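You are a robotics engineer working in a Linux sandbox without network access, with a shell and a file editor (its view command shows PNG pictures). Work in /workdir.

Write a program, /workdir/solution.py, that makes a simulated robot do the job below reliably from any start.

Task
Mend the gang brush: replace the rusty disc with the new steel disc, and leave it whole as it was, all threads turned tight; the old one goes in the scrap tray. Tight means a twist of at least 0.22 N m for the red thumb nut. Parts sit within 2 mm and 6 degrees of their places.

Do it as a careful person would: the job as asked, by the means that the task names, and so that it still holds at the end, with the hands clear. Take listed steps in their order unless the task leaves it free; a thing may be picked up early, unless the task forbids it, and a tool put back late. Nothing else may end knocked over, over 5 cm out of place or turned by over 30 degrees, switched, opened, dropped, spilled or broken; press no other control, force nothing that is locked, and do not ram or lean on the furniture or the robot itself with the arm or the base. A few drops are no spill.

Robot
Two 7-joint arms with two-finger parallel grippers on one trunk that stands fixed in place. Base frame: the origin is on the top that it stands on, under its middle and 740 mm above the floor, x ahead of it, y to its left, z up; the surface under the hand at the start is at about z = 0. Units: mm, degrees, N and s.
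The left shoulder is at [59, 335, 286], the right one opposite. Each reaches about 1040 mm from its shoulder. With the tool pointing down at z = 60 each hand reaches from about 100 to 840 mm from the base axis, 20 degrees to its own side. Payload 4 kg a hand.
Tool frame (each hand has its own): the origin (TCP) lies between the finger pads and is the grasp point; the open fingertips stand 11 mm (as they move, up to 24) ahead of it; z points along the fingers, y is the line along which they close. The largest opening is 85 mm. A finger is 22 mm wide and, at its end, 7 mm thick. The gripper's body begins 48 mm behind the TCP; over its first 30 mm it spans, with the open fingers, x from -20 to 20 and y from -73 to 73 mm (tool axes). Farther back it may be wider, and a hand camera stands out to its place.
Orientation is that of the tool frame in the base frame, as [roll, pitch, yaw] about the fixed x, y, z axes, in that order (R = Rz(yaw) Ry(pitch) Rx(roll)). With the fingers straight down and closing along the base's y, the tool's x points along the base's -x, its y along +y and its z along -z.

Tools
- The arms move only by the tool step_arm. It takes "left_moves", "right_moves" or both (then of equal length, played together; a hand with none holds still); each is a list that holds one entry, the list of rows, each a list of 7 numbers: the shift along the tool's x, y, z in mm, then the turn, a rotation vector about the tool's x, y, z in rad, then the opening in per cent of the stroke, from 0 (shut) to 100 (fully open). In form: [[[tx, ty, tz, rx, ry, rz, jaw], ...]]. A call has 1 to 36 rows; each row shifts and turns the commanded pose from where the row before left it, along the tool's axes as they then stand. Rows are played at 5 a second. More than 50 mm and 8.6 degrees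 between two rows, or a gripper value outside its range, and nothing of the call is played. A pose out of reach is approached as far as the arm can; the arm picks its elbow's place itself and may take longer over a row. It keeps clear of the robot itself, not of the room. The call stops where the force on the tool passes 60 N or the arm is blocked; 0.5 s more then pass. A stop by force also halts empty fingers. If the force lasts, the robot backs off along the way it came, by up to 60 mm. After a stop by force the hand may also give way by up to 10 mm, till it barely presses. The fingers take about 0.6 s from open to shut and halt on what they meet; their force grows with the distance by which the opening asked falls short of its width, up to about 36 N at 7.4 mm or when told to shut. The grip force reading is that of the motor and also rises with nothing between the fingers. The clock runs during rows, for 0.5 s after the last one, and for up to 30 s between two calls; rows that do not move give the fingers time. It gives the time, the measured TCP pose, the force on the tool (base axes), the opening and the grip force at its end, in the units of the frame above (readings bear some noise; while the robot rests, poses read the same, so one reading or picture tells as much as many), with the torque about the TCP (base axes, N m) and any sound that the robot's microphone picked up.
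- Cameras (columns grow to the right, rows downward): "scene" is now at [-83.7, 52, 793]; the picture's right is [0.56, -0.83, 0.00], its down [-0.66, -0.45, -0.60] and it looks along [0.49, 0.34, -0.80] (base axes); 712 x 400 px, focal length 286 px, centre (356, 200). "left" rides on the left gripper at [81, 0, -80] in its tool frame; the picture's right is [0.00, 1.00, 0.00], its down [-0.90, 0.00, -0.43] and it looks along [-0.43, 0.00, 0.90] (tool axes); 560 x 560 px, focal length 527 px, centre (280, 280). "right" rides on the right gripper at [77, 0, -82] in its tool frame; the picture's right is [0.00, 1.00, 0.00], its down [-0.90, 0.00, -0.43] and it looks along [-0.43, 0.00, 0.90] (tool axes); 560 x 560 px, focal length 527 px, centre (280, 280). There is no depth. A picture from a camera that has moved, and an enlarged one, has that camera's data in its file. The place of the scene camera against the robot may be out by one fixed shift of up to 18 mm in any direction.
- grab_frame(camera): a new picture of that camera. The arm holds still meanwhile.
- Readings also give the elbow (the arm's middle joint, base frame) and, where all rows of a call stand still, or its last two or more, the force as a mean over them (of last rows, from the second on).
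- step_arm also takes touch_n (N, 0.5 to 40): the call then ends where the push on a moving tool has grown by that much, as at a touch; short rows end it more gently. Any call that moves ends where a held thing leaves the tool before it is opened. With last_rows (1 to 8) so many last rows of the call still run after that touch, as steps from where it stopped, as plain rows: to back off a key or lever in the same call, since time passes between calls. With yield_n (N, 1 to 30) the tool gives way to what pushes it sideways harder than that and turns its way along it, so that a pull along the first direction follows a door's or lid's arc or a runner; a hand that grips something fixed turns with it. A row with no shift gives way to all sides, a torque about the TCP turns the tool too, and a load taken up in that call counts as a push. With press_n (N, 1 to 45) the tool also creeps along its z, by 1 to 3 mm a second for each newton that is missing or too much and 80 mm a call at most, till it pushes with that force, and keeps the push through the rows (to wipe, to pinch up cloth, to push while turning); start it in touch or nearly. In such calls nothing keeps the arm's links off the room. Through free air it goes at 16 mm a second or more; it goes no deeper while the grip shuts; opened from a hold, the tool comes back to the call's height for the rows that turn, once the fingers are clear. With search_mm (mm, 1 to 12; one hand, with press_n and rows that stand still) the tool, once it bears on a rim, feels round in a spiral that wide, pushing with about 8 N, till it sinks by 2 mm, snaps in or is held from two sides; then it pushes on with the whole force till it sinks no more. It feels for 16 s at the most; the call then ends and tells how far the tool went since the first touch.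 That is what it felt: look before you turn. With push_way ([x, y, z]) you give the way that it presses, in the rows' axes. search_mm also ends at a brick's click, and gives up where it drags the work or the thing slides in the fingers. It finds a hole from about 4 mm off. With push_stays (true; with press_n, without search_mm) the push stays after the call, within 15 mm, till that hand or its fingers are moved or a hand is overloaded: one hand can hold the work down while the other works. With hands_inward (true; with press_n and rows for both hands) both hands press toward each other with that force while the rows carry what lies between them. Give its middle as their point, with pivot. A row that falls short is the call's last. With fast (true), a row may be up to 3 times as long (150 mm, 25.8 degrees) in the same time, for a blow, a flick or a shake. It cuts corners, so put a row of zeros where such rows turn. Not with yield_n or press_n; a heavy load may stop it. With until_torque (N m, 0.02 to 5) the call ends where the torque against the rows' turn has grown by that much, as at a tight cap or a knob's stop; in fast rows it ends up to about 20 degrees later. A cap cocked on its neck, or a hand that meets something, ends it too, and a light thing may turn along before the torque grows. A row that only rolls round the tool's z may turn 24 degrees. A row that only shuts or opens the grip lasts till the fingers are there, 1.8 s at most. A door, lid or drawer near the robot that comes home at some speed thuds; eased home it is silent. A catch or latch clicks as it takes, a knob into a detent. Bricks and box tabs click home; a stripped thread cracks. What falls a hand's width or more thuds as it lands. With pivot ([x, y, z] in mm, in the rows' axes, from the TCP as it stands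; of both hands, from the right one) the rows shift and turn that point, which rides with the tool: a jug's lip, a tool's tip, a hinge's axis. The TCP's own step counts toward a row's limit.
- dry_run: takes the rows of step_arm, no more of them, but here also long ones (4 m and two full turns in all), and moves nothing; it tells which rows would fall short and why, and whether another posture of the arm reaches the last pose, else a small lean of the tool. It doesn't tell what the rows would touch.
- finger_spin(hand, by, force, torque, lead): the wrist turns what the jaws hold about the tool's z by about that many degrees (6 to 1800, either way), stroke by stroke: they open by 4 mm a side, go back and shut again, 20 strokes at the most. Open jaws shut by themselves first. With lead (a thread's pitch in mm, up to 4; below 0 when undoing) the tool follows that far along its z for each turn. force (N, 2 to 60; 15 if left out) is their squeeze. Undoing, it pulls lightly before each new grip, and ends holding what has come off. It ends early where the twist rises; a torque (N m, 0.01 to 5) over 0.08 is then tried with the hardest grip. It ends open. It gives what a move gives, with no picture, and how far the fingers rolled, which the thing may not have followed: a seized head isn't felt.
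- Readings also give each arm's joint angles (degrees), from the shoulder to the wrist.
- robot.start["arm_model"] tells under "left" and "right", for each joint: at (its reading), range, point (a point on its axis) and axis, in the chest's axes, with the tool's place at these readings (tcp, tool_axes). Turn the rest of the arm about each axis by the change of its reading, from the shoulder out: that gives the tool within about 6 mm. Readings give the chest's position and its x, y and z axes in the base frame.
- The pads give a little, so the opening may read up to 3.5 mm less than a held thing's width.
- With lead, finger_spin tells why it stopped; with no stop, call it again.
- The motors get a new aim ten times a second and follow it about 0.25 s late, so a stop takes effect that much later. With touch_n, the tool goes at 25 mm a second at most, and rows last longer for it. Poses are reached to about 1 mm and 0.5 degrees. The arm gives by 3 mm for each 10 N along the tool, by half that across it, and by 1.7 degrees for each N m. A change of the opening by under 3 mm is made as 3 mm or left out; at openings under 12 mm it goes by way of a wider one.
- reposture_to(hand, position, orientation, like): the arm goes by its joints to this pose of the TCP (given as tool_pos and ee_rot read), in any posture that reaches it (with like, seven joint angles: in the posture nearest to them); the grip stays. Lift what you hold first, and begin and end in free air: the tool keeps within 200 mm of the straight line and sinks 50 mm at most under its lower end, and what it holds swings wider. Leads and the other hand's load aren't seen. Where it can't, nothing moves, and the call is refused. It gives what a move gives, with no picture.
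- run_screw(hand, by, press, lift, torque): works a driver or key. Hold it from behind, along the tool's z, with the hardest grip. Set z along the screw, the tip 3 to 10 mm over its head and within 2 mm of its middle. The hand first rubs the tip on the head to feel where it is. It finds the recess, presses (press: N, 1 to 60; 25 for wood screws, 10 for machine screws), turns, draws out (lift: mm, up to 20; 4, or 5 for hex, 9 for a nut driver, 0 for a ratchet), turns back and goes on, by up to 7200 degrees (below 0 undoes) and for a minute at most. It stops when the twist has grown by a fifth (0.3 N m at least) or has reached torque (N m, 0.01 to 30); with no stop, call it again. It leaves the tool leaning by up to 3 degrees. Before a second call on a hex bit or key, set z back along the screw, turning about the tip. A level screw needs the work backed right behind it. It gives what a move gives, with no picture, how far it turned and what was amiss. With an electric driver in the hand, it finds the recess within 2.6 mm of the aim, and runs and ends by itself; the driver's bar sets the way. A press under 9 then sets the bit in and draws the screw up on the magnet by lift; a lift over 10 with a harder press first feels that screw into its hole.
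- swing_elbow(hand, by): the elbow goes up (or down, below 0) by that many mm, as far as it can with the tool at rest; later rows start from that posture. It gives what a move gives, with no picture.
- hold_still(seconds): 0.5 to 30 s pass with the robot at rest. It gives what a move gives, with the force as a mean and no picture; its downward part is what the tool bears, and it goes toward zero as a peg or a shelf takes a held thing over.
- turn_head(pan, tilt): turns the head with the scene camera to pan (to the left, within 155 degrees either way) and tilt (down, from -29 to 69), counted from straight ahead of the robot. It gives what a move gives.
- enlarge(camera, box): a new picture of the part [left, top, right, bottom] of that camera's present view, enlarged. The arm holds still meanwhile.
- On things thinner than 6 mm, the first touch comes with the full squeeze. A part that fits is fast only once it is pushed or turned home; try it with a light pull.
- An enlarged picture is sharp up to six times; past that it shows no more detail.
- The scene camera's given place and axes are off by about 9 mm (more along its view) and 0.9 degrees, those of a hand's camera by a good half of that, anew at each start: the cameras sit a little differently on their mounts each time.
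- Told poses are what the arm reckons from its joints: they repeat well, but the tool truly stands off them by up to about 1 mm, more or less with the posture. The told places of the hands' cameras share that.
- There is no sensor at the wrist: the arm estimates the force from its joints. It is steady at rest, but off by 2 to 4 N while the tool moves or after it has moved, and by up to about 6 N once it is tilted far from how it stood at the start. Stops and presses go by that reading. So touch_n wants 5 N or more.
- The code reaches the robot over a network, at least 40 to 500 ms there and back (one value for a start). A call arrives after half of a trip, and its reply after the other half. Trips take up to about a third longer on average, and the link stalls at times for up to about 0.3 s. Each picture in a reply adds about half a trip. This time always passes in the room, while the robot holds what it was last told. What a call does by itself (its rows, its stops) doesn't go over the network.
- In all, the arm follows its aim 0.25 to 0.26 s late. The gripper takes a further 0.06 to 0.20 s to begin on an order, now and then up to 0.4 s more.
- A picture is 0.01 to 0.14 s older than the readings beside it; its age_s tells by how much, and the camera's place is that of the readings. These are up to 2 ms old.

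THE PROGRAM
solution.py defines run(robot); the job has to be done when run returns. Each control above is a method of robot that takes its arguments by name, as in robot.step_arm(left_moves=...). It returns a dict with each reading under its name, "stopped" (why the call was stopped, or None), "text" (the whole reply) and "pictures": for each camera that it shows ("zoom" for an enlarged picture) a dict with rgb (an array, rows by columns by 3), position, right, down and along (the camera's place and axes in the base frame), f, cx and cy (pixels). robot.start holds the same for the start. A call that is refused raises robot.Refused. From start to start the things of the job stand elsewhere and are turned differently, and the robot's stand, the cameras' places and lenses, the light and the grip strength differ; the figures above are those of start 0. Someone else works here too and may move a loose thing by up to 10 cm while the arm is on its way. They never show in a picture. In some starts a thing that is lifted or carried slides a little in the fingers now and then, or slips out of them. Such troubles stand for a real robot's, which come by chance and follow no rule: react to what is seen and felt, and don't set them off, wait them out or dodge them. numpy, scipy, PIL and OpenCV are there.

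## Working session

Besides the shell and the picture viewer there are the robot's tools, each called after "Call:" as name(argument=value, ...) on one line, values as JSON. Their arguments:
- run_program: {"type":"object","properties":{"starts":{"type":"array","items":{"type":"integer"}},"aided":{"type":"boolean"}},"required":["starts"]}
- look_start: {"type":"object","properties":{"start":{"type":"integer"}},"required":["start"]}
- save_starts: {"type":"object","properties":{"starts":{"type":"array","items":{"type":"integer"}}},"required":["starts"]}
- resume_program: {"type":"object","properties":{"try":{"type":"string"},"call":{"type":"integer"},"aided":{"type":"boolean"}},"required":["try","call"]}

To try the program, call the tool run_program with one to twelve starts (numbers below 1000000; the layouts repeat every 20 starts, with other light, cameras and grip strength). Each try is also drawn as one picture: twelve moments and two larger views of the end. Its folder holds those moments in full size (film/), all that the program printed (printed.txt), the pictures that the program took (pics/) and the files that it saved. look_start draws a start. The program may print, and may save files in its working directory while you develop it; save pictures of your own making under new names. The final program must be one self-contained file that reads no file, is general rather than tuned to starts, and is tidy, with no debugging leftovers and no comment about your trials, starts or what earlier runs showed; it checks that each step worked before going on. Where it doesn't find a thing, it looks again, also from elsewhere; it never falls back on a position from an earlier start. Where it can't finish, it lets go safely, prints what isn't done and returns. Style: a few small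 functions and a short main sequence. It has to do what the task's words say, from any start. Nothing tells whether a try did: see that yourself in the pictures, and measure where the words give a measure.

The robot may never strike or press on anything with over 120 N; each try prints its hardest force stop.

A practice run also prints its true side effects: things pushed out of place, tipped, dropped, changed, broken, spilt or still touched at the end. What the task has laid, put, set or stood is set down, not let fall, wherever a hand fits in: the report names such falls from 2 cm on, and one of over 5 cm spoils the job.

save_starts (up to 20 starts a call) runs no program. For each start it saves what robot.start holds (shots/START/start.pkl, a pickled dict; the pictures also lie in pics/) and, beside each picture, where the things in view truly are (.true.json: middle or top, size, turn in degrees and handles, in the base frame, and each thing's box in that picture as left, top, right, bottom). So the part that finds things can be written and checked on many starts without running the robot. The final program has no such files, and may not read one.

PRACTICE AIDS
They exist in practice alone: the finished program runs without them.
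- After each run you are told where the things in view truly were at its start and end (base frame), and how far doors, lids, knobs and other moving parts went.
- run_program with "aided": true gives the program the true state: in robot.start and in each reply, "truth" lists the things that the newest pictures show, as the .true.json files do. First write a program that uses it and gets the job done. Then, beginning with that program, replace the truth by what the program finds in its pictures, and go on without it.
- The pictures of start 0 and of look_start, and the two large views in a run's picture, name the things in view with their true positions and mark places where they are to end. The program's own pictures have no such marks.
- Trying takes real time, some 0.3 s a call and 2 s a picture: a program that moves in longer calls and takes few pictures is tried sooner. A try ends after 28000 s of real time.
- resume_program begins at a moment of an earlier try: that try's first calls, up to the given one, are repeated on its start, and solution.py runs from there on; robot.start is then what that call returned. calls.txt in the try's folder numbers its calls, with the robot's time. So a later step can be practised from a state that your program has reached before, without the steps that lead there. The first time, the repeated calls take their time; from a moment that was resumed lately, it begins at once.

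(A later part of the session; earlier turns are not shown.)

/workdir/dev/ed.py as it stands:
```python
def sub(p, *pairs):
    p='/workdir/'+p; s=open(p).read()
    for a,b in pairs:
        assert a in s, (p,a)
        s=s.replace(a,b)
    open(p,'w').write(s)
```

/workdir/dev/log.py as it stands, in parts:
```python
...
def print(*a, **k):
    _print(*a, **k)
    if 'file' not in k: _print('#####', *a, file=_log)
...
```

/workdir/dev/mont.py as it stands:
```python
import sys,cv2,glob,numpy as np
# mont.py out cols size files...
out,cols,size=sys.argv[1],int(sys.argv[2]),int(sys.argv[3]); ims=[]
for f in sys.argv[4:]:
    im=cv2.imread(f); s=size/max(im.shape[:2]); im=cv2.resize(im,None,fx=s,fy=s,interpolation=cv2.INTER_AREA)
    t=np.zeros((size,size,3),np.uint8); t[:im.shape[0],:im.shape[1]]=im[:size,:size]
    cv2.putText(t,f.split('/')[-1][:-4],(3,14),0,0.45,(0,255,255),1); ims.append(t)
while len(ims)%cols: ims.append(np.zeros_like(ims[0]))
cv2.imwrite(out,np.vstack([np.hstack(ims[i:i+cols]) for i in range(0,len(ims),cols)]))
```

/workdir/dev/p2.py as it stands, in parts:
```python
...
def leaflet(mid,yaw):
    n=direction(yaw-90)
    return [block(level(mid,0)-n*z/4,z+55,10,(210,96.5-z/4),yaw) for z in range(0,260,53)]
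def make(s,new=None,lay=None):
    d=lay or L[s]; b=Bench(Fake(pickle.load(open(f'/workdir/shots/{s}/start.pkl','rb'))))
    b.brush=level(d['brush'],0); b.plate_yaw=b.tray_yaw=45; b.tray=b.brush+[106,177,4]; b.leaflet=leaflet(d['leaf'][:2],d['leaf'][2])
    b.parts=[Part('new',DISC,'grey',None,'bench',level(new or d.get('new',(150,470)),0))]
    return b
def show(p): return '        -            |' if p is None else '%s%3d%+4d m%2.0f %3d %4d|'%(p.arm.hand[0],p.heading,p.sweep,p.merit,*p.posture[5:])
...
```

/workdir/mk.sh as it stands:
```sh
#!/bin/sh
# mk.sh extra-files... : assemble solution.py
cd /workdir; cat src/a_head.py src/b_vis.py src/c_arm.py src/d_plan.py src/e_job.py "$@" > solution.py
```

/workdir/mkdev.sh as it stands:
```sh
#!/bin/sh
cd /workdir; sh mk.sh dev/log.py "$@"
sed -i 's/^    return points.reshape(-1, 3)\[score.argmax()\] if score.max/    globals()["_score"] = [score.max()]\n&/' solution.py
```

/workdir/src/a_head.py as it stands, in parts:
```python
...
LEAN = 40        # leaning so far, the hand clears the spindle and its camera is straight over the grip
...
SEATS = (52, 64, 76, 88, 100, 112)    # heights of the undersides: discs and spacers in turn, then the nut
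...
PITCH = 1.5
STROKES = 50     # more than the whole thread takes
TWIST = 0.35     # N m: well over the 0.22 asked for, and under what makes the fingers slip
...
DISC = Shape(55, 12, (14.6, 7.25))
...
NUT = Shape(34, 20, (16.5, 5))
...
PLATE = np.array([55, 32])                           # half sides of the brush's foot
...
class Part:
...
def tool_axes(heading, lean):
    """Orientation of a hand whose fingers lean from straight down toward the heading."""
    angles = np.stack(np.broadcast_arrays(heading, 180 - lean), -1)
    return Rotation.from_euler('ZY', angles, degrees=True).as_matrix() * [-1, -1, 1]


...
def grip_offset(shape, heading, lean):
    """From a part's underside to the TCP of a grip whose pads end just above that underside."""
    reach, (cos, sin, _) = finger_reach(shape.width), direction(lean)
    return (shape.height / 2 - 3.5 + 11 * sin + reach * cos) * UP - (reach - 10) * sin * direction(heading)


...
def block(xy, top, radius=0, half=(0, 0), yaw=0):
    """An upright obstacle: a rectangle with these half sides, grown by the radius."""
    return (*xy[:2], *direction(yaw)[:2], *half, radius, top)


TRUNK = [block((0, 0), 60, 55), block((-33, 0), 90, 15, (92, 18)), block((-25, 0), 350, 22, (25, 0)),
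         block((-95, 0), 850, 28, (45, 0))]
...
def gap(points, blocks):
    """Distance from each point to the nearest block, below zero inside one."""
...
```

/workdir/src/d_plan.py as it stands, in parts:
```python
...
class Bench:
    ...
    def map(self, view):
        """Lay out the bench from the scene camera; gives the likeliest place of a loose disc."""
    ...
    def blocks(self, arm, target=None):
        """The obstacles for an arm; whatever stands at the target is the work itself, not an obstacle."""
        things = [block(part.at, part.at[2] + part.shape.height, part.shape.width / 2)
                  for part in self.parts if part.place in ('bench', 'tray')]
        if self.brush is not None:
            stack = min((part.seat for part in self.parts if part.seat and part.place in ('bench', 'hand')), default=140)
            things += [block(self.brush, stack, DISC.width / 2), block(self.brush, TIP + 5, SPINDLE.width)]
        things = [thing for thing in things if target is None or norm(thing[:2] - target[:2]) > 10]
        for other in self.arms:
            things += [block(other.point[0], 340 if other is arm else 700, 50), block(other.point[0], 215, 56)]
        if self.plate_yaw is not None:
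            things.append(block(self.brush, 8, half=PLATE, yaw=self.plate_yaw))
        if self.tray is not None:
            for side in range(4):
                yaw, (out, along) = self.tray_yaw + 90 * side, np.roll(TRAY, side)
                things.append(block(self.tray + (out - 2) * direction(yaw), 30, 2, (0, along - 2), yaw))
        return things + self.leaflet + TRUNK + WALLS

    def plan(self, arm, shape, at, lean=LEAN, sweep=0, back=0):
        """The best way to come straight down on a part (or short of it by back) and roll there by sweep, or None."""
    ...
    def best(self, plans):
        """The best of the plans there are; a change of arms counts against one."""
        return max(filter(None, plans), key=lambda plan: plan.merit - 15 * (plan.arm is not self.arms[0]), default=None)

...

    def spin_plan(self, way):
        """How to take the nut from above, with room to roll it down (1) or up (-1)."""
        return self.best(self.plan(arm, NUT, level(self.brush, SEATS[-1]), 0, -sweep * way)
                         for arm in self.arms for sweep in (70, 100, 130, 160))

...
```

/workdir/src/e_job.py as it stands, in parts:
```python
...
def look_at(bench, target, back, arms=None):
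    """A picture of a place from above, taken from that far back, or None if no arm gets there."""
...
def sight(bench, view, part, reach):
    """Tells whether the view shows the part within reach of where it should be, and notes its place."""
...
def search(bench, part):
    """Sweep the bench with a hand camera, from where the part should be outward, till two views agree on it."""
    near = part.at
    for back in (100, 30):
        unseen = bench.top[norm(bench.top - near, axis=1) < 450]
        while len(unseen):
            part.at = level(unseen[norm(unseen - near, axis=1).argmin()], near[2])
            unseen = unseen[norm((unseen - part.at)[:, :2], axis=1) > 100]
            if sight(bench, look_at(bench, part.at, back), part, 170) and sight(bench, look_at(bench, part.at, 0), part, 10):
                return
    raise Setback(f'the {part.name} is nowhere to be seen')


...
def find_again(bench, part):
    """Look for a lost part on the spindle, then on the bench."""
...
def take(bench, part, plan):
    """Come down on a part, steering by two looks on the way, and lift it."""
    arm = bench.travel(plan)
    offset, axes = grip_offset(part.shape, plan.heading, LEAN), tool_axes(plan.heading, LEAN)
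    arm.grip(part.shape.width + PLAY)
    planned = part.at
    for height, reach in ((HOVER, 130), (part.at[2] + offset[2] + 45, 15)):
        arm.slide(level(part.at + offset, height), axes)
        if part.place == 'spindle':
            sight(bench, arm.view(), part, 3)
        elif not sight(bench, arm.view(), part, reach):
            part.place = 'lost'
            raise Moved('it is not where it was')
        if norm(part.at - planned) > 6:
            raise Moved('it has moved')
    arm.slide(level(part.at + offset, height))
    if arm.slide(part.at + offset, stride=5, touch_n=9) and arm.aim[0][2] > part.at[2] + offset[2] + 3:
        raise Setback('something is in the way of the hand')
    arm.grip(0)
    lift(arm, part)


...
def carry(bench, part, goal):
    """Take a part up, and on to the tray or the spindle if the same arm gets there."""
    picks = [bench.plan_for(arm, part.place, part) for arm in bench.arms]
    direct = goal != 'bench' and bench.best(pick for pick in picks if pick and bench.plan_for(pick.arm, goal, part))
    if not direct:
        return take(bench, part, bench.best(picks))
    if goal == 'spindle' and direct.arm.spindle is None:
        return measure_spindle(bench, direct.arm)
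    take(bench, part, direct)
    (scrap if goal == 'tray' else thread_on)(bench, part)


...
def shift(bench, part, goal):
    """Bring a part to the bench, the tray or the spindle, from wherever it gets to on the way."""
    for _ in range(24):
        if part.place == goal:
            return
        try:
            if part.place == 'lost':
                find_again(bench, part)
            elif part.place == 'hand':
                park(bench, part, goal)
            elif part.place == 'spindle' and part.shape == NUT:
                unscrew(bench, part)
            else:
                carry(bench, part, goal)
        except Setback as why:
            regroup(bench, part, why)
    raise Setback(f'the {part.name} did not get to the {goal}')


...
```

```bash
cd /workdir && cat dev/lay.py | head -40; cat dev/ed.py; cat dev/log.py; cat dev/p3.py; sh mk.sh; cd dev; time python p2.py
```

```text
import json,pickle,numpy as np
L={}
for s in range(20):
    st=pickle.load(open(f'/workdir/shots/{s}/start.pkl','rb'))
    d={}
    for c in ['scene','left','right']:
        for t in json.load(open(f'/workdir/shots/{s}/pics/000_{c}.true.json'))['things']:
            n=t['name']
            if n=='steel disc' and t['centre'][2]<20: d['new']=t['centre'][:2]
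            if n=='red thumb nut': d['brush']=t['centre'][:2]
            if n=='scrap tray': d['tray']=t['centre'][:2]
            if n=='leaflet': d['leaf']=t['centre'][:2]+[t['yaw']]
            if n=='rusty disc': d['rz']=t['centre'][2]
            if n=='brass disc': d['bz']=t['centre'][2]
    d['L']=st['left_tool_pos']; d['R']=st['right_tool_pos']; d['head']=st['head pan, tilt']; L[s]=d
L[10]['new']=[161,407]; L[17]['new']=[177,409]
if __name__=='__main__':
    for s,d in L.items(): print(s,d)
def sub(p, *pairs):
    p='/workdir/'+p; s=open(p).read()
    for a,b in pairs:
        assert a in s, (p,a)
        s=s.replace(a,b)
    open(p,'w').write(s)


# ======== development harness
import time as _time, traceback as _tb, sys as _sys
_run, _find = run, find
_log = open('log.txt', 'w', buffering=1)
np.set_printoptions(precision=1, suppress=True, linewidth=200)
def _say(*a): print(*a, file=_log)
def find(view, shape, colour, near, reach, others=()):
    r = _find(view, shape, colour, near, reach, others)
    _say('      find', shape.width, colour, near, reach, '->', r if r is None else (r - near)[:2], '%.2f' % _score[0]); return r
class _Robot:
    def __init__(s, r): s.r = r; s.start = r.start; s.Refused = r.Refused; s.n = 0; s.t0 = _time.time(); s.known = {}
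    def __getattr__(s, name):
        def f(**k):
            s.n += 1
            fr = _sys._getframe(1); who = []
            while fr and fr.f_code.co_name != 'run': who.append(fr.f_code.co_name); fr = fr.f_back
            who = [w for w in who if w not in ('call', 'slide', 'view', 'shift', 'carry', 'swing', 'unscrew', 'fasten', 'run_down')][::-1]
            try: r = getattr(s.r, name)(**k)
            except s.Refused as e: _say(s.n, name, 'REFUSED', e, np.array(k.get('position')), np.array(k.get('like'))); raise
            h = k.get('hand') or k.get('camera') or ('left' if 'left_moves' in k else 'right')
            if name == 'grab_frame':
                t = [(x['name'][:8], *[round(c) for c in x['centre']], x.get('tilt')) for x in r.get('truth') or [] if 'centre' in x and any(w in x['name'] for w in ('disc', 'nut', 'spacer', 'tray'))]
                _say(s.n, 'pic', h, '>'.join(who), *[x for x in t if s.known.get(x) is None]); s.known.update({x: 1 for x in t})
            elif h in ('left', 'right') and 'time_s' in r:
                g = lambda n: np.array(r[f'{h}_{n}'])
                _say(s.n, r['time_s'], '(%d)' % (_time.time() - s.t0), name[:4], h[0], '>'.join(who), g('tool_pos'), 'F', g('wrist_force'), 'o', g('opening'),
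                     'q', g('joint angles').round().astype(int), *(['rolled', r.get('fingers rolled'), r.get('strokes')] if name == 'finger_spin' else []),
                     *(['STOP', r['stopped'].replace('the force on the tool changed by as much as was asked', 'touch').split('; the commanded')[0]] if r['stopped'] else []),
                     *['!!' + l for l in r['text'].split('\n') if l.strip() and not l.startswith(('left_', 'right_', 'chest', 'head', 'time_s', 'stopped', 'hardest', 'stops so', 'fingers rolled', 'strokes', 'taken')) and 'f, cx' not in l and 'joints allow' not in l])
            return r
        return f
_print = print
def print(*a, **k):
    _print(*a, **k)
    if 'file' not in k: _print('#####', *a, file=_log)
def run(robot):
    try: _run(_Robot(robot))
    except Exception: _say(_tb.format_exc()); _print(_tb.format_exc()[-600:])
from p2 import *
for s in (5,15,1,11,0,2,12):
    b=make(s)
    for arm in b.arms:
      for flip in (1,):
        hs=np.arange(-180,180,10)
        tcp=level(b.brush,112)+grip_offset(NUT,hs,0)
        q=arm.postures(tcp,tool_axes(hs,0),flip)
        if (q[:,:5]<arm.range[:5,0]).any() or (q[:,:5]>arm.range[:5,1]).any() or q[0,3]<15: continue
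        c=arm.clearance(q,hand_balls(46),b.blocks(arm,b.brush))
        print(s,arm.hand,' '.join('%d:%d'%(h,x)+('*' if abs(j)>165 else '') for h,x,j in zip(hs,c,q[:,6])))
print(b.arms[0].range.T)
 0 [255. 354.] off l 20+160 m81  46  -12| on l 90-160 m90  46  -82| sta r 50  +0 m26 -27  107| l270  +0 m30 -66  -21| tray r 80  +0 m13  49   15| l160  +0 m33  86 -153| new         -            | l270  +0 m14 -68  -13| 0.68
 1 [184. 283.] off r310+160 m56  77 -128| on r110-160 m79  77   31| sta r170  +0 m48  89  114| l100  +0 m31 -69   12| tray r120  +0 m29  64   69| l140  +0 m27  73 -155| new r180  +0 m47  82  131| l180  +0 m28 -70  -17| 0.68
 2 [325. 424.] off l 20+160 m86  47    0| on l120-160 m99  47 -100| sta r120  +0 m45  64   75| l110  +0 m46  66 -149| tray         -            | l140  +0 m32  82 -137| new r140  +0 m47  68   89| l140  +0 m29 -68   14| 0.83
 3 [325. 424.] off l 20+160 m87  47    0| on l110-160 m100  47  -90| sta r110  +0 m44  51   70| l110  +0 m47  66 -149| tray         -            | l140  +0 m33  82 -137| new r 60  +0 m16  49  -26| l180  +0 m45  85 -160| 0.69
 4 [184. 283.] off r310+160 m56  77 -128| on r110-160 m79  77   31| sta r170  +0 m48  89  114| l100  +0 m31 -69   12| tray r120  +0 m29  64   69| l140  +0 m32  73 -155| new r170  +0 m33  77  126| l 80  +0 m27 -74   11| 0.66
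 5 [113. 212.] off r180 +70 m55  65   95| on r 70-130 m59  65  -14| sta r190  +0 m49  92  129| l170  +0 m28 -70  -11| tray r140  +0 m34  71   90| l140  +0 m16 -71   15| new r120  +0 m10  24  116| l 10  +0 m30 -70   14| 0.64
 6 [184. 283.] off r310+160 m56  77 -128| on r110-160 m79  77   31| sta r170  +0 m48  89  114| l220  +0 m28 -69  -12| tray r120  +0 m29  64   69| l140  +0 m30  73 -155| new r 90  +0 m-5  -5  -44|         -            | 0.66
 7 [184. 283.] off r310+160 m57  77 -128| on r110-160 m79  77   31| sta r170  +0 m48  89  114| l100  +0 m30 -69   12| tray r120  +0 m30  64   69| l140  +0 m31  73 -155| new r120  +0 m17  23  103| l 20  +0 m18 -70    6| 0.68
 8 [184. 283.] off r310+160 m57  77 -128| on r110-160 m80  77   31| sta r170  +0 m48  89  114| l100  +0 m30 -69   12| tray r120  +0 m30  64   69| l140  +0 m33  73 -155| new r210  +0 m49  90  151| l200  +0 m32 -62  -31| 0.66
 9 [184. 283.] off r310+160 m56  77 -128| on r110-160 m79  77   31| sta r170  +0 m48  89  114| l100  +0 m30 -69   12| tray r120  +0 m29  64   69| l140  +0 m30  73 -155| new r190  +0 m47  86  132| l190  +0 m22 -65  -18| 0.66
10 [255. 354.] off l 20+160 m81  46  -12| on l 90-160 m90  46  -82| sta r140  +0 m47  71   95| l130  +0 m41  73 -163| tray r 80  +0 m13  49   15| l140  +0 m33  77 -146| new         -            | l280  +0 m25 -69  -12| 0.67
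11 [219. 318.] off r340+160 m74  85  -96| on r140-160 m97  85   63| sta r160  +0 m48  87  106| l130  +0 m37  73 -168| tray r100  +0 m25  50   48| l140  +0 m36  75 -150| new r200  +0 m49  92  140| l190  +0 m31 -66  -21| 0.68
12 [396. 495.] off l 30+160 m86  51   -3| on l190-160 m101  51 -163| sta r 90  +0 m40  51   37| l170  +0 m48  94 -160| tray         -            | l140  +0 m33  91 -126| new r150  +0 m48  79   97| l140  +0 m30 -71   12| 0.68
13 [255. 354.] off l 20+160 m80  46  -13| on l100-160 m91  46  -93| sta r110  +0 m44  39   82| l110  +0 m40  68 -159| tray r 80  +0 m13  49   15| l140  +0 m35  77 -146| new         -            | l180  +0 m29  79 -166| 0.68
14 [184. 283.] off r310+160 m56  77 -128| on r110-160 m79  77   31| sta r180  +0 m44 101  116| l220  +0 m29 -69  -12| tray r110  +0 m26  51   63| l140  +0 m32  73 -155| new r 90  +0 m-8  -6  -30|         -            | 0.69
15 [148. 247.] off r280+100 m26  70 -161| on r 20-100 m41  70  -61| sta r180  +0 m48  91  122| l 80  +0 m29 -69   11| tray r130  +0 m33  67   81| l140  +0 m26  72 -159| new r180  +0 m48  72  130| l160  +0 m30 -68  -19| 0.65
16 [255. 354.] off l 20+160 m79  46  -12| on l110-160 m92  46 -102| sta r140  +0 m47  71   95| l120  +0 m41  71 -161| tray r 80  +0 m13  49   15| l140  +0 m33  77 -146| new r130  +0 m43  39  109| l130  +0 m18 -71   -4| 0.68
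17 [255. 354.] off l 20+160 m80  46  -12| on l120-160 m93  46 -112| sta r150  +0 m31  84   97| l270  +0 m31 -66  -21| tray r 80  +0 m13  49   15| l140  +0 m35  77 -146| new         -            | l270  +0 m29 -70  -12| 0.69
18 [325. 424.] off l 20+160 m87  47    0| on l130-160 m101  47 -110| sta r110  +0 m45  51   70| l110  +0 m48  66 -149| tray         -            | l110  +0 m30  62 -128| new r130  +0 m47  56   89| l130  +0 m31 -69   15| 0.67
19 [184. 283.] off r310+160 m56  77 -128| on r110-160 m79  77   31| sta r180  +0 m48 101  116| l220  +0 m29 -69  -12| tray r110  +0 m28  51   63| l140  +0 m31  73 -155| new r190  +0 m31  88  131| l180  +0 m 8 -67  -15| 0.69
real	0m35.266s
user	0m31.643s
sys	0m3.565s
```

```bash
cd /workdir/dev && python - <<'E'
from ed import sub
sub('src/d_plan.py',("340 if other is arm else 700, 50)","340 if other is arm else 700, 47)"),("(70, 100, 130, 160)","(40, 70, 100, 130, 160)"))
E
cd .. && sh mk.sh && cd dev && cat > p4.py <<'E'
from p2 import *
for s in (5,15,1,11,0,2,12):
    b=make(s); b0=b.brush.copy()
    for way in (-1,1):
        out=[]
        for d in ((0,0),(3,0),(-3,0),(0,3),(0,-3),(-3,3)):
            b.brush=b0+[*d,0]; out.append(show(b.spin_plan(way)))
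        print('%2d'%s,way,*out)
E
python p4.py
```

```text
 5 -1 r150+100 m60  65   65| r150+100 m60  65   65| r150+100 m59  65   65| r180 +70 m53  66   95| r150+100 m63  65   65| r280 +70 m24  66 -164|
 5 1 r250-100 m64  65  165| r 80-160 m70  65   -4| r250-100 m63  65  165| r 70-130 m58  66  -14| r 80-160 m69  65   -4| r350 -70 m34  66  -94|
15 -1 r280+100 m28  70 -161| r280+100 m31  70 -161| r300 +70 m20  70 -141| r280+100 m27  71 -161| r280+100 m30  70 -161| r330 +40 m14  71 -111|
15 1 r 20-100 m43  70  -61| r 20-100 m45  70  -61| r 10-100 m34  70  -71| r 20-100 m41  71  -61| r 20-100 m44  70  -61| r 10 -40 m20  71  -71|
 1 -1 r320+160 m58  77 -118| r320+160 m61  77 -118| r320+160 m55  76 -118| r320+160 m57  77 -118| r320+160 m58  76 -118| r320+160 m54  77 -118|
 1 1 r120-160 m81  77   41| r120-160 m84  77   41| r120-160 m78  76   41| r120-160 m80  77   41| r120-160 m81  76   41| r120-160 m77  77   41|
11 -1 r340+160 m74  85  -96| r 80+160 m75  85    4| r340+160 m74  85  -96| r340+160 m74  86  -96| r340+160 m74  84  -96| r340+160 m74  86  -96|
11 1 r140-160 m97  85   63| r140-160 m97  85   64| r140-160 m97  85   63| r140-160 m97  86   63| r140-160 m97  84   63| r140-160 m97  86   63|
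 0 -1 l 20+160 m81  46  -12| l 20+160 m81  46  -13| l 20+160 m81  46  -12| l 20+160 m82  46  -12| l 20+160 m80  46  -13| l 20+160 m81  46  -11|
 0 1 l 90-160 m90  46  -82| l 90-160 m91  46  -83| l 90-160 m90  46  -82| l 90-160 m90  46  -82| l 90-160 m90  46  -83| l 90-160 m90  46  -81|
 2 -1 l 20+160 m86  47    0| l 20+160 m86  47    0| l 20+160 m86  47    0| l 20+160 m86  47    0| l 20+160 m86  47   -1| l 20+160 m86  47    0|
 2 1 l120-160 m99  47 -100| l120-160 m99  47 -100| l120-160 m99  47 -100| l120-160 m99  47  -99| l120-160 m99  47 -101| l120-160 m99  47  -99|
12 -1 l 30+160 m86  51   -3| l 30+160 m86  51   -4| l 30+160 m86  51   -3| l 30+160 m86  51   -3| l 30+160 m86  51   -4| l 30+160 m86  51   -3|
12 1 l190-160 m101  51 -163| l190-160 m101  51 -164| l190-160 m101  51 -163| l190-160 m101  51 -163| l190-160 m101  51 -164| l190-160 m101  51 -163|
```

```bash
cd /workdir && ls runs/024_start4 runs/024_start4/film; grep -n '#####' runs/024_start4/log.txt | head -8
```

```text
runs/024_start4:
calls.txt
film
film.png
log.txt
pics
printed.txt
solution.py

runs/024_start4/film:
00_0s.png
01_115s.png
02_360s.png
03_1080s.png
04_1644s.png
05_2493s.png
06_3408s.png
07_4190s.png
08_5152s.png
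09_7027s.png
10_8637s.png
11_10132s.png
284:##### rusty disc: the fingers do not hold it
467:##### nut: the fingers do not hold it
493:##### nut: stopped (right hand): the held thing left the tool; the commanded pose is now the measured one
789:##### nut: the nut is nowhere to be seen
938:##### nut: the nut is nowhere to be seen
1174:##### nut: the nut is nowhere to be seen
1367:##### nut: the nut is nowhere to be seen
1686:##### nut: the nut is nowhere to be seen
```

```bash
cd /workdir && sed -n '455,560p' runs/024_start4/log.txt | cut -c1-230
```

```text
393 835.7 (1122) repo r take>travel [268.8 183.3 180.4] F [ 0.8  0.8 -1.4] o 66.8 q [ 51  28  -2 112 -71  29 109]
394 837.1 (1124) step r take>grip [268.9 183.1 179.9] F [0.5 1.1 0.4] o 45.5 q [ 51  28  -2 112 -71  29 109]
395 838.0 (1125) step r take [269.6 182.2 179.6] F [ 0.4  1.8 -0.2] o 45.5 q [ 51  28  -2 112 -71  30 109]
396 pic right take
      find 34 red [268.2 190.4  20. ] 130 -> [ 1.2 -1.6] 0.91
397 840.5 (1128) step r take [271.1 180.8  75.5] F [0.4 0.5 0.7] o 45.5 q [  49   42   -4  116 -102   27  145]
398 pic right take
      find 34 red [269.4 188.7  20. ] 15 -> [0.2 0.7] 0.90
399 841.9 (1130) step r take [271.  182.2  76. ] F [-0.2  0.3 -0.6] o 45.5 q [  49   42   -4  116 -102   27  145]
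400 844.6 (1133) step r take [270.8 181.2  31.4] F [-0.3  0.3  0.2] o 45.5 q [  51   48   -1  116 -113   31  157]
401 845.9 (1135) step r take>grip [270.8 181.1  31.5] F [0.1 0.2 0.3] o 32.8 q [  51   48   -1  116 -113   31  157]
402 847.5 (1138) step r take>lift>rise [271.8 181.4  91.1] F [ 0.2  1.2 -0.3] o 0.0 q [ 49  39  -4 116 -98  27 140] STOP stopped in row 5 (right hand): the held thing left the tool
##### nut: the fingers do not hold it
403 848.8 (1140) step r regroup>grip [272.  181.4  91. ] F [ 0.4  2.  -0.7] o 46.5 q [ 49  39  -4 116 -97  27 140]
404 850.1 (1141) step r regroup>rise [271.9 180.3 180.2] F [-0.5 -0.2 -0.2] o 46.5 q [ 51  28   0 112 -71  30 109]
405 851.5 (1142) step r find_again>grip [271.7 180.7 180. ] F [-0.4 -0.6 -0.3] o 67.5 q [ 51  28   0 112 -71  30 109]
406 853.3 (1144) repo r find_again>look_at>travel [185.1 277.6 179.6] F [ 0.4  1.1 -0.4] o 67.5 q [ 65  34   0 100 -62  31  95]
407 pic right find_again>look_at ('red thum', 269, 190, 10, 0)
      find 34 red [184.1 282.4 141. ] 3 -> None -0.00
408 855.9 (1147) repo r find_again>search>look_at>travel [287.3  86.2 180.1] F [-0.6  1.7 -0.9] o 67.5 q [ 38  23  -2 122 -71  35 121]
409 pic right find_again>search>look_at
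      find 34 red [270. 190.  20.] 170 -> [-2.  -2.4] 0.91
410 859.2 (1152) repo r find_again>search>look_at>travel [268.1 182.1 179.9] F [0.1 1.4 0.2] o 67.5 q [ 50  28  -3 112 -69  29 107]
411 pic right find_again>search>look_at
      find 34 red [268.  187.6  20. ] 10 -> [0.  0.8] 0.92
412 860.6 (1155) repo r take>travel [268.7 181.7 179.8] F [-0.2  1.1 -0.5] o 67.5 q [ 51  28  -1 112 -70  30 108]
413 861.9 (1156) step r take>grip [268.7 181.7 179.8] F [-0.3  1.2 -0.5] o 46.5 q [ 51  28  -1 112 -70  30 108]
414 862.9 (1157) step r take [268.9 179.9 179.7] F [-0.9  1.3 -0.3] o 46.5 q [ 51  28  -1 112 -70  30 108]
415 pic right take
      find 34 red [268.  188.4  20. ] 130 -> [ 0.  -0.4] 0.91
416 865.5 (1161) step r take [269.1 180.4  75.6] F [-0.5  1.2  1.5] o 46.5 q [  50   41   -3  116 -101   27  144]
417 pic right take
      find 34 red [268. 188.  20.] 15 -> [0.2 0.7] 0.90
418 866.9 (1164) step r take [269.4 181.1  76.2] F [0.4 0.8 0. ] o 46.5 q [  50   41   -3  116 -101   27  144]
419 869.6 (1166) step r take [269.3 180.5  31. ] F [ 0.3  1.  -0.4] o 46.5 q [  52   48    0  116 -112   31  156]
420 871.4 (1169) step r take>grip [269.4 180.5  31. ] F [ 0.5  1.4 -0.3] o 32.8 q [  52   48    0  116 -112   31  156]
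421 874.1 (1174) step r take>lift>rise [269.5 180.1 180.8] F [ 0.3  1.3 -0.8] o 32.8 q [ 53  28   1 112 -71  31 108]
422 876.4 (1178) repo r thread_on>travel [185.4 278.3 181. ] F [-0.3  0.4 -0.2] o 0.0 q [ 62  37  -1  94 -56  40  99] STOP stopped (right hand): the held thing left the tool !!heard: thud
##### nut: stopped (right hand): the held thing left the tool; the commanded pose is now the measured one
423 877.7 (1180) step r regroup>grip [185.5 278.1 181.4] F [-0.4  0.4 -0.1] o 46.5 q [ 62  37  -1  94 -56  40  99]
424 878.7 (1181) step r regroup>rise [185.5 278.1 181.3] F [-0.4  0.3 -0.1] o 46.5 q [ 62  37  -1  94 -56  40  99]
425 880.0 (1182) step r find_again>grip [185.5 278.1 181.5] F [-0.3  0.3 -0.1] o 67.5 q [ 62  37  -1  94 -56  40  99]
426 881.1 (1184) repo r find_again>look_at>travel [186.2 277.6 180.6] F [ 0.   0.8 -0.4] o 67.5 q [ 62  37  -1  94 -56  40  99]
427 pic right find_again>look_at ('red thum', 108, 297, 18, 139)
      find 34 red [184.1 282.4 141. ] 3 -> None -0.00
428 883.3 (1187) repo r find_again>search>look_at>travel [242.8 178.9 180.6] F [0.1 1.1 0.5] o 67.5 q [ 48  32  -3 104 -57  44 113]
429 pic right find_again>search>look_at ('red thum', 108, 297, 18, 138)
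      find 34 red [190. 270.  20.] 170 -> [-78.9  24.6] 0.53
430 887.3 (1195) repo r find_again>search>look_at>travel [186.9 265.9 180.8] F [ 1.1  1.  -0.5] o 67.5 q [ 68  31   1 106 -70  21  94]
431 pic right find_again>search>look_at
      find 34 red [170. 370.  20.] 170 -> [-58.5 -76.6] 0.51
432 890.7 (1200) repo r find_again>search>look_at>travel [142.3 198.5 180.8] F [ 0.3  1.  -0.3] o 67.5 q [ 61  28  -3 112 -66  34 112]
433 pic right find_again>search>look_at
      find 34 red [ 90. 290.  20.] 170 -> [23.   5.2] 0.48
434 894.2 (1208) repo r find_again>search>look_at>travel [289.4 183.8 180.2] F [0.4 0.5 0.1] o 67.5 q [ 53  27  -1 114 -78  22 107]
435 pic right find_again>search>look_at
      find 34 red [290. 290.  20.] 170 -> None 0.11
436 898.0 (1214) repo r find_again>search>look_at>travel [205.6  71.2 180.3] F [ 0.   0.5 -0.7] o 67.5 q [ 42  19  -4 129 -73  36 128]
437 pic right find_again>search>look_at
      find 34 red [170. 170.  20.] 170 -> None 0.32
438 901.1 (1220) repo r find_again>search>look_at>travel [288.2  86.  179.8] F [-0.5  1.7 -0.1] o 67.5 q [ 39  23  -1 122 -72  36 121]
439 pic right find_again>search>look_at
      find 34 red [270. 190.  20.] 170 -> None -0.00
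440 905.4 (1227) repo r find_again>search>look_at>travel [286.7 286.3 180.3] F [ 1.3  1.1 -0.8] o 67.5 q [ 58  37   0  93 -56  31  87]
441 pic right find_again>search>look_at
      find 34 red [270. 390.  20.] 170 -> None 0.19
442 909.7 (1235) repo r find_again>search>look_at>travel [150.3 122.1 180. ] F [-0.1  1.1 -0.8] o 67.5 q [ 50  29  -4 111 -52  51 124]
443 pic right find_again>search>look_at
      find 34 red [ 70. 190.  20.] 170 -> None 0.40
444 914.0 (1242) repo r find_again>search>look_at>travel [177.9 267.8 196.1] F [ 0.1 -0.2  1.1] o 67.5 q [ 56  46  -6  74 -44  67 112]
445 916.5 (1244) repo r find_again>search>look_at>travel [168.5 354.3 180.7] F [0.5 1.2 1.8] o 67.5 q [ 64  63  -2  38 -38  85 101]
446 pic right find_again>search>look_at
      find 34 red [ 70. 390.  20.] 170 -> None 0.17
447 920.7 (1251) repo r find_again>search>look_at>travel [270.2 402.4 179.9] F [-0.3  0.9  0.1] o 67.5 q [ 59  69   0  25 -40  81  86]
448 pic right find_again>search>look_at
      find 34 red [190. 470.  20.] 170 -> None 0.08
449 925.7 (1260) repo r find_again>search>look_at>travel [280.3 345.5 349.9] F [-1.2  1.4  0.2] o 67.5 q [ 57  59   0  14 -37  99  68]
450 928.6 (1263) repo r find_again>search>look_at>travel [200.8 377.6 357.7] F [0.5 0.1 0. ] o 67.5 q [ 61  40  -4  59 -44  62  90]
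451 931.5 (1267) repo r find_again>search>look_at>travel [173.8 266.  285.4] F [0.5 1.  0.8] o 67.5 q [ 68  21   0 104 -58  26 116]
452 933.3 (1270) repo r find_again>search>look_at>travel [ 70.  202.8 179.9] F [0.3 0.7 0.8] o 67.5 q [ 65  32  -4 105 -56  44 113]
453 pic right find_again>search>look_at
      find 34 red [-10. 270.  20.] 170 -> None 0.15
454 939.2 (1281) repo r find_again>search>look_at>travel [300.7 128.8 180.4] F [-0.5  1.6 -0.6] o 67.5 q [ 69  21   0 125 -69 -13  54]
455 pic right find_again>search>look_at
      find 34 red [370. 210.  20.] 170 -> None -0.00
456 943.3 (1288) repo r find_again>search>look_at>travel [167.2  21.9 179.9] F [ 0.   2.  -1.4] o 67.5 q [ 99  12  -3 142 -96 -35  43]
457 pic right find_again>search>look_at
      find 34 red [250.  90.  20.] 170 -> [100.1 -53.1] 0.47
458 947.9 (1295) repo r find_again>search>look_at>travel [343.6  39.3 180.3] F [0.8 0.4 0.2] o 67.5 q [  77   33   -1  103 -133  -61   53]
459 pic right find_again>search>look_at
      find 34 red [350.1  36.9  20. ] 10 -> None -0.00
460 951.4 (1301) repo r find_again>search>look_at>travel [287.6 302.4 179.8] F [ 0.   1.2 -0.5] o 67.5 q [  79   39   -3   90 -122  -33   93]
461 pic right find_again>search>look_at
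      find 34 red [370. 370.  20.] 170 -> None 0.17
462 956.4 (1309) repo r find_again>search>look_at>travel [314.6 225.6 189.4] F [ 1.5  1.5 -1.3] o 67.5 q [ 60  28  -1 110 -92   9 116]
463 959.4 (1312) repo r find_again>search>look_at>travel [157.3   9.3 180.7] F [ 0.   1.  -0.5] o 67.5 q [ 38  18  -2 131 -58  49 137]
464 pic right find_again>search>look_at
      find 34 red [90. 90. 20.] 170 -> None -0.00
465 964.6 (1320) repo r find_again>search>look_at>travel [224.7  80.6 149.9] F [-0.7  0.8  0.6] o 67.5 q [ 64  18   3 131 -78  10  94]
466 967.8 (1323) repo r find_again>search>look_at>travel [257.1  57.1 180.4] F [ 1.2  0.7 -0.8] o 67.5 q [ 84  18   0 131 -98 -32  52]
467 pic right find_again>search>look_at
      find 34 red [350. 110.  20.] 170 -> None 0.42
468 973.5 (1333) repo r find_again>search>look_at>travel [289.  384.  180.2] F [-0.1  1.  -0.2] o 67.5 q [ 66  45   0  77 -37  25  53]
469 pic right find_again>search>look_at
      find 34 red [290. 490.  20.] 170 -> None 0.15
470 977.0 (1341) repo r find_again>search>look_at>travel [290.8 390.4 258.6] F [ 0.4  1.5 -1. ] o 67.5 q [ 66  39  -1  77 -36  25  52]
```

View /workdir/runs/024_start4/film/04_1644s.png

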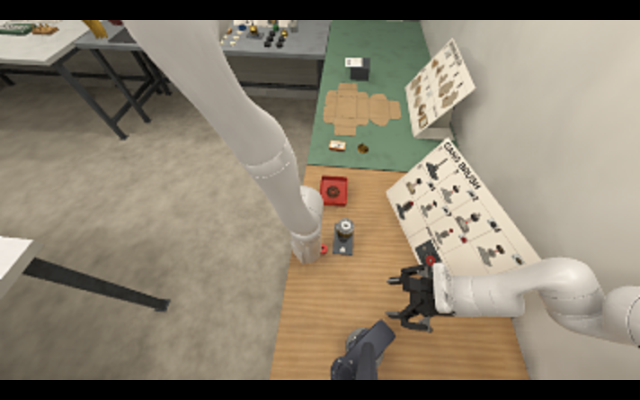

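```bash
cd /workdir && ls runs/024_start4/pics | grep -E '^(42|43)' | head; grep -n "red thum" runs/024_start4/log.txt | cut -c1-150 | tail -8; ls runs/024_start4/pics | wc -l; ls runs/024_start4/pics | sed -n '1,4p;200,210p'
```

```text
4201_left.json
4201_left.png
4207_right.json
4207_right.png
4213_right.json
4213_right.png
4218_right.json
4218_right.png
4223_right.json
4223_right.png
472:407 pic right find_again>look_at ('red thum', 269, 190, 10, 0)
498:427 pic right find_again>look_at ('red thum', 108, 297, 18, 139)
501:429 pic right find_again>search>look_at ('red thum', 108, 297, 18, 138)
635:529 pic right find_again>search>look_at ('red thum', 108, 296, 18, 139)
661:549 pic right find_again>search>look_at ('red thum', 108, 296, 18, 140)
691:571 pic right find_again>search>look_at ('red thum', 108, 296, 18, 141)
702:579 pic right find_again>search>look_at ('red thum', 108, 296, 18, 142)
709:584 pic right find_again>search>look_at ('red thum', 100, 298, 10, 180)
2530
000_left.json
000_left.png
000_right.json
000_right.png
1294_left.png
1298_left.json
1298_left.png
1300_left.json
1300_left.png
1302_left.json
1302_left.png
1304_left.json
1304_left.png
1306_left.json
1306_left.png
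```

```bash
cd /workdir && ls runs/024_start4/pics | grep png | sort -n | awk -F_ '$1>=420 && $1<=440' | tr '\n' ' '; python dev/mont.py /tmp/m.png 2 560 $(ls runs/024_start4/pics | grep png | sort -n | awk -F_ '$1>=425 && $1<=434 {print "runs/024_start4/pics/"$0}' | head -4)
```

```text
423_right.png 425_right.png 434_right.png 438_right.png 
```

View /tmp/m.png

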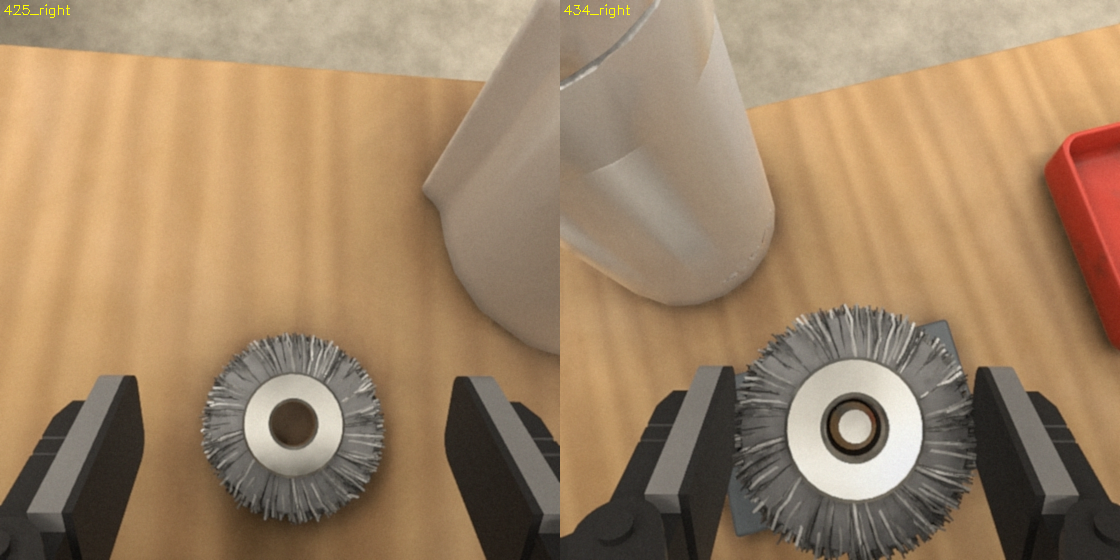

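```bash
cd /workdir && python - <<'E'
import re,os,json
L=[l for l in open('runs/024_start4/log.txt') if re.match(r'\d+ pic',l)]
P=sorted([p for p in os.listdir('runs/024_start4/pics') if p.endswith('png') and not p.startswith('000')],key=lambda p:int(p.split('_')[0]))
print(len(L),len(P))
for i,l in enumerate(L):
    if int(l.split()[0]) in (427,429,431,433,584,579): print(i,l[:60],P[i])
E
sed -n '425,430p' runs/024_start4/calls.txt
```

```text
1262 1262
70 427 pic right find_again>look_at ('red thum', 108, 297, 18,  474_right.png
71 429 pic right find_again>search>look_at ('red thum', 108, 29 476_right.png
72 431 pic right find_again>search>look_at
 478_right.png
73 433 pic right find_again>search>look_at
 480_right.png
122 579 pic right find_again>search>look_at ('red thum', 108, 29 632_right.png
124 584 pic right find_again>search>look_at ('red thum', 100, 29 637_right.png
425 880.0 s step_arm
426 881.1 s reposture_to
427 881.3 s grab_frame
428 883.3 s reposture_to
429 883.6 s grab_frame
430 887.3 s reposture_to
```

```bash
cd /workdir && python dev/mont.py /tmp/m.png 2 560 runs/024_start4/pics/{474,476,480,637}_right.png
```

```text
(no output)
```

View /tmp/m.png

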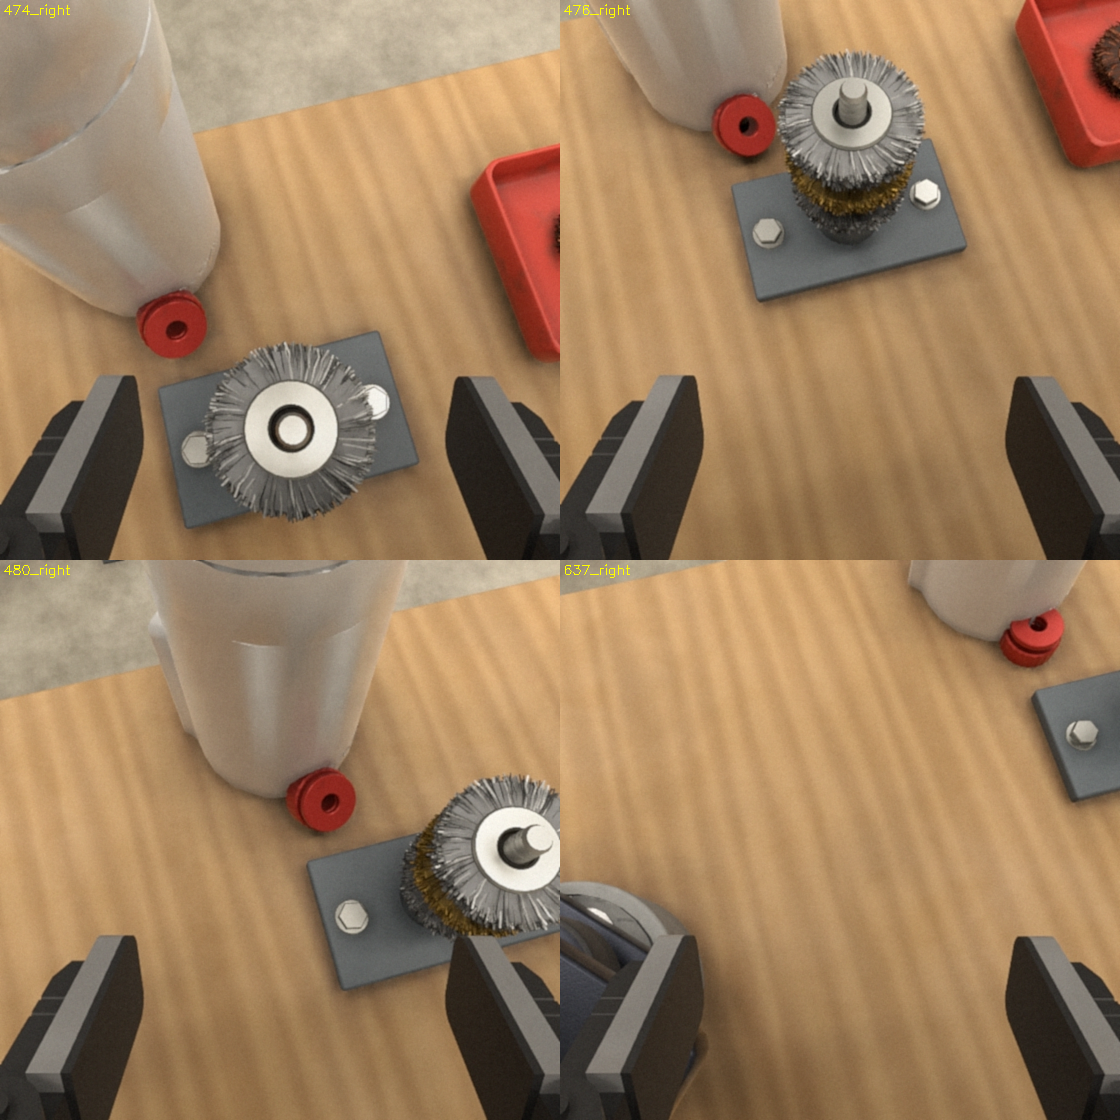

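```bash
cd /workdir/dev && nproc && cat > p5.py <<'E'
from p2 import *
import sys
from multiprocessing import Pool
def one(a):
    s,shape=a
    b=make(s); b.parts=[]; rows=[]
    P=Part('x',shape,'grey',SEATS[-1] if shape==NUT else 88,'hand'); b.parts=[P]
    for y in np.arange(160,-161,-20):
        r=''
        for x in np.arange(-160,161,20):
            at=b.brush+[x,y,0]
            solid=[block(b.brush,99,12)]+[block(a.point[0],99,40) for a in b.arms]+TRUNK[:2]+b.leaflet[:1]
            if gap(at+[0,0,1],solid)<shape.width/2: r+='#'; continue
            if (at[1]-at[0])/2**.5>255: r+=' '; continue
            if gap(at,[block(b.brush,99,half=PLATE,yaw=45)])<0: at[2]=8
            for c,lean in (('.',40),('5',55),('2',20),('0',0)):
                if any(b.plan(a,shape,at,lean) for a in b.arms): break
            else: c='X'
            r+=c
        rows.append(r)
    return rows
if __name__=='__main__':
  jobs=[(s,sh) for sh in (NUT,DISC) for s in (5,1,0,12)]
  R=Pool(4).map(one,jobs)
  for k in (0,4):
    for rows in zip(*R[k:k+4]): print('   '.join(' '.join(r) for r in rows))
    print()
E
time python p5.py
```

```text
2
      X # # # # X X . X . . . . .         . . . . . . . . X . . . . .         . . . . . . . . X . . . . .         . . . . . . . . X . . . . .
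    X # # # # # X X . . 0 X . . .       . . . . . . . 2 . . X X . . .       . . . . . . . 0 . . 0 X . . .       . . . . . . . . . . 0 X . . .
  . X # # # # # # X X . . . . . .     X X X . . . . . . 2 . . . . . 2     . . . . . . . . . 2 . . 2 . . 2     . . . . . . . . . . . . 2 . . .
. . X # # # # # # X . 0 . . . . .   X # # X X X . . . . . 2 . . . 2 .   . . . . . . . . . . . 2 . 2 0 2 .   . . . . . . . . . . . 2 . . . . .
. . X X # # # # X X . . . . . . .   # # # # # X . . . . . . . . . . .   . . . . . . . . . . . . . . . # #   . . . . . . . . . . . . . . . . .
. . . X X X X X X X . . . . . . .   # # # # # X . 5 . . . . . . . . .   . . . . . . . . . . . . . . # # #   . . . . . . . . . . . . . . . . .
. . . . X X X X X X X . . . . . .   # # # # # X X X . . X . . . . . .   X . . . . . . . . . X . . # # # #   . . . . . . . . . . X . . . . . .
. . . . . . X # # # . . . . . . .   # # # # # X X # # # . . . . . . .   # X . . . . X # # # X X 0 # # # #   . . . . . . . # # # . . . . . . .
. . . . . . 5 # # # . . . . . . .   X # # # X X X # # # . 2 . . . . .   # X X . . X X # # # X X # # # # #   . . . . . . X # # # . . . . . . .
. . . . . . . # # # . . . . . . .   X X X 5 5 X X # # # X . . . . . .   # # X . 0 X . # # # X # # # # # #   . . . . . . . # # # X . . . . . #
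. . . . . . X X . . . . . . . . .   . . . . . 2 X . . . . . . . . . .   # X X . . . X . X X X # # # # # #   . . . . . . X . . X . . . . . # #
. . . . . . 2 . . . . . . . . . .   . . . . . . . . . . . . . . . . #   # X . . . . . . X X # # # # # # #   . . . . . . . . . . . . . . # # #
. . . . . . . . . . . . . . . . .   . . . . . . . . . . . . . . . . #   X . . . . . . . 0 # # # # # # # #   . . . . . . . . . . . . . X # # #
. . . . . . . . . . . . . . . . .   . . . . . . . . . . . . . . . # #   . . . . . . . . # # # # # # # # #   . . . . . . . . . . . . 2 # # # #
. . . . . . . . . . . . . . . . #   . . . . . . . . . . . . . . 2 # #   . . . . . . . 2 # # # # # # # # #   . . . . . . . . . . . . # # # # #
. 5 X X . . . . . . . . . . . # #   . . . . . . . . . . . . . . # # #   . . . . . 2 0 # # # # # # # # # #   . . . . . . . . . . . . # # # # #
# # # # # X . . . . . . . . # # #   . . . . . . . . . . . . . # # # #   . . . . 2 2 # # # # # # # # # # #   . . . . . . . . . . . # # # # # #

      # # # # # X X . . X . 2 . .         . . . . . . . . . X . . . .         . . . . . . . . . 2 . . . .         . . . . . . . . . 2 . . . .
    X # # # # # # X . . . X . . .       . . . . . . . . . . . X . . .       . . . . . . . . . . . X . . .       . . . . . . . . . . . X . . .
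  . # # # # # # # X . . . . . . .     X X X . . . . . . . . . . . . .     . . . . . . . . 2 . . . . . . .     . . . . . . . . . . . . . . . .
. . X # # # # # # X . . . . . . .   # # # # X 5 . . . . . . . . . . .   . . . . . . . . . . . . . . . # #   . . . . . . . . . . . . . . . . .
. . X # # # # # # X . . . . . . .   # # # # # X . . . . . . . . . . .   . . . . . . . . . . . . . . # # #   . . . . . . . . . . . . . . . . .
. . . X # # # # X X . . . . . . .   # # # # # # X X . . . . . . . . .   . . . . . . . . . . . . . 2 # # #   . . . . . . . . . . . . . . . . .
. . . . X X X X X X . . . . . . .   # # # # # # X X . . . . . . . . .   X 5 . . . . . 5 . . X X X # # # #   . . . . . . . 5 . . . . . . . . .
. . . . . X X # # # . . . . . . .   # # # # # X X # # # . . . . . . .   # X 5 . . 5 X # # # X X # # # # #   . . . . . . 5 # # # . . . . . . .
. . . . . . . # # # . . . . . . .   # # # # # X X # # # . . . . . . .   # # X 5 0 X X # # # X # # # # # #   . . . . . . . # # # . . . . . . .
. . . . . . . # # # X . . . . . .   X X # 5 X X X # # # X 2 . . . . 2   # # X X 0 X . # # # X # # # # # #   . . . . . X . # # # X 2 . . . # #
. . . . . . X . . . . . . . . . .   . . . . . X X . . X . . . . . . #   # # X X 5 X . . X X # # # # # # #   . . . . . . . . . X X . . . # # #
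. . . . . . X . . . . . . . . . .   . . . . . . . . . . . . . . . . #   # # . . . . . X X # # # # # # # #   . . . . . . . . . 2 . . 2 2 # # #
. . . . . . . . . . . . . . . . .   . . . . . . . . . . . . . . . # #   # X . . . . . 0 # # # # # # # # #   . . . . . . . . . . . . 2 # # # #
. . . . . . . . . . . . . . . . #   . . . . . . . . . . . . . . # # #   . . . . . . . 2 # # # # # # # # #   . . . . . . . . . . . . # # # # #
. . . 2 . . . . . . . . . . . # #   . . . . . . . . . . . . . . # # #   . . . . . 2 2 # # # # # # # # # #   . . . . . . . . . . . . # # # # #
. # # # # . . . . . . . . . # # #   . . . . . . . . . . . . . # # # #   . . . 2 2 2 # # # # # # # # # # #   . . . . . . . . . . . # # # # # #
# # # # # # # . . . . . . # # # #   . . . . . . . . . . . . . # # # #   . . 5 2 2 2 # # # # # # # # # # #   . . . . . . . . . . # # # # # # #

real	0m36.506s
user	1m8.188s
sys	0m2.195s
```

```bash
cd /workdir/dev && python - <<'E'
from ed import sub
sub('src/a_head.py',("STROKES = 50     # more than the whole thread takes","STROKES = 70     # more than the whole thread takes"))
sub('src/d_plan.py',('''    def spin_plan(self, way):''','''    def corner_plan(self, part):
        """How to get at a part that lies in a tight corner, with the hand at another lean."""
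        return self.best(self.plan(arm, part.shape, part.at, lean) for arm in self.arms for lean in (0, 20, 55))

    def spin_plan(self, way):'''))
sub('src/e_job.py',
('''            if sight(bench, look_at(bench, part.at, back), part, 170) and sight(bench, look_at(bench, part.at, 0), part, 10):
                return
''','''            if sight(bench, look_at(bench, part.at, back), part, 170):
                if sight(bench, look_at(bench, part.at, 0) or look_at(bench, part.at, 60), part, 10):
                    return
'''),
("offset, axes = grip_offset(part.shape, plan.heading, LEAN), tool_axes(plan.heading, LEAN)","offset, axes = grip_offset(part.shape, plan.heading, plan.lean), tool_axes(plan.heading, plan.lean)"),
("return take(bench, part, bench.best(picks))","return take(bench, part, bench.best(picks) or bench.corner_plan(part))"),
('''        if part.place == goal:
            return
        try:
            if part.place == 'lost':
                find_again(bench, part)
            elif part.place == 'hand':
''','''        if part.place == 'lost':
            find_again(bench, part)
        if part.place == goal:
            return
        try:
            if part.place == 'hand':
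'''))
E
cd .. && sh mkdev.sh && python -c "import solution"; sed -n '/^def shift/,/^def run_down/p' src/e_job.py
```

```text
def shift(bench, part, goal):
    """Bring a part to the bench, the tray or the spindle, from wherever it gets to on the way."""
    for _ in range(24):
        if part.place == 'lost':
            find_again(bench, part)
        if part.place == goal:
            return
        try:
            if part.place == 'hand':
                park(bench, part, goal)
            elif part.place == 'spindle' and part.shape == NUT:
                unscrew(bench, part)
            else:
                carry(bench, part, goal)
        except Setback as why:
            regroup(bench, part, why)
    raise Setback(f'the {part.name} did not get to the {goal}')


def run_down(bench, nut):
```

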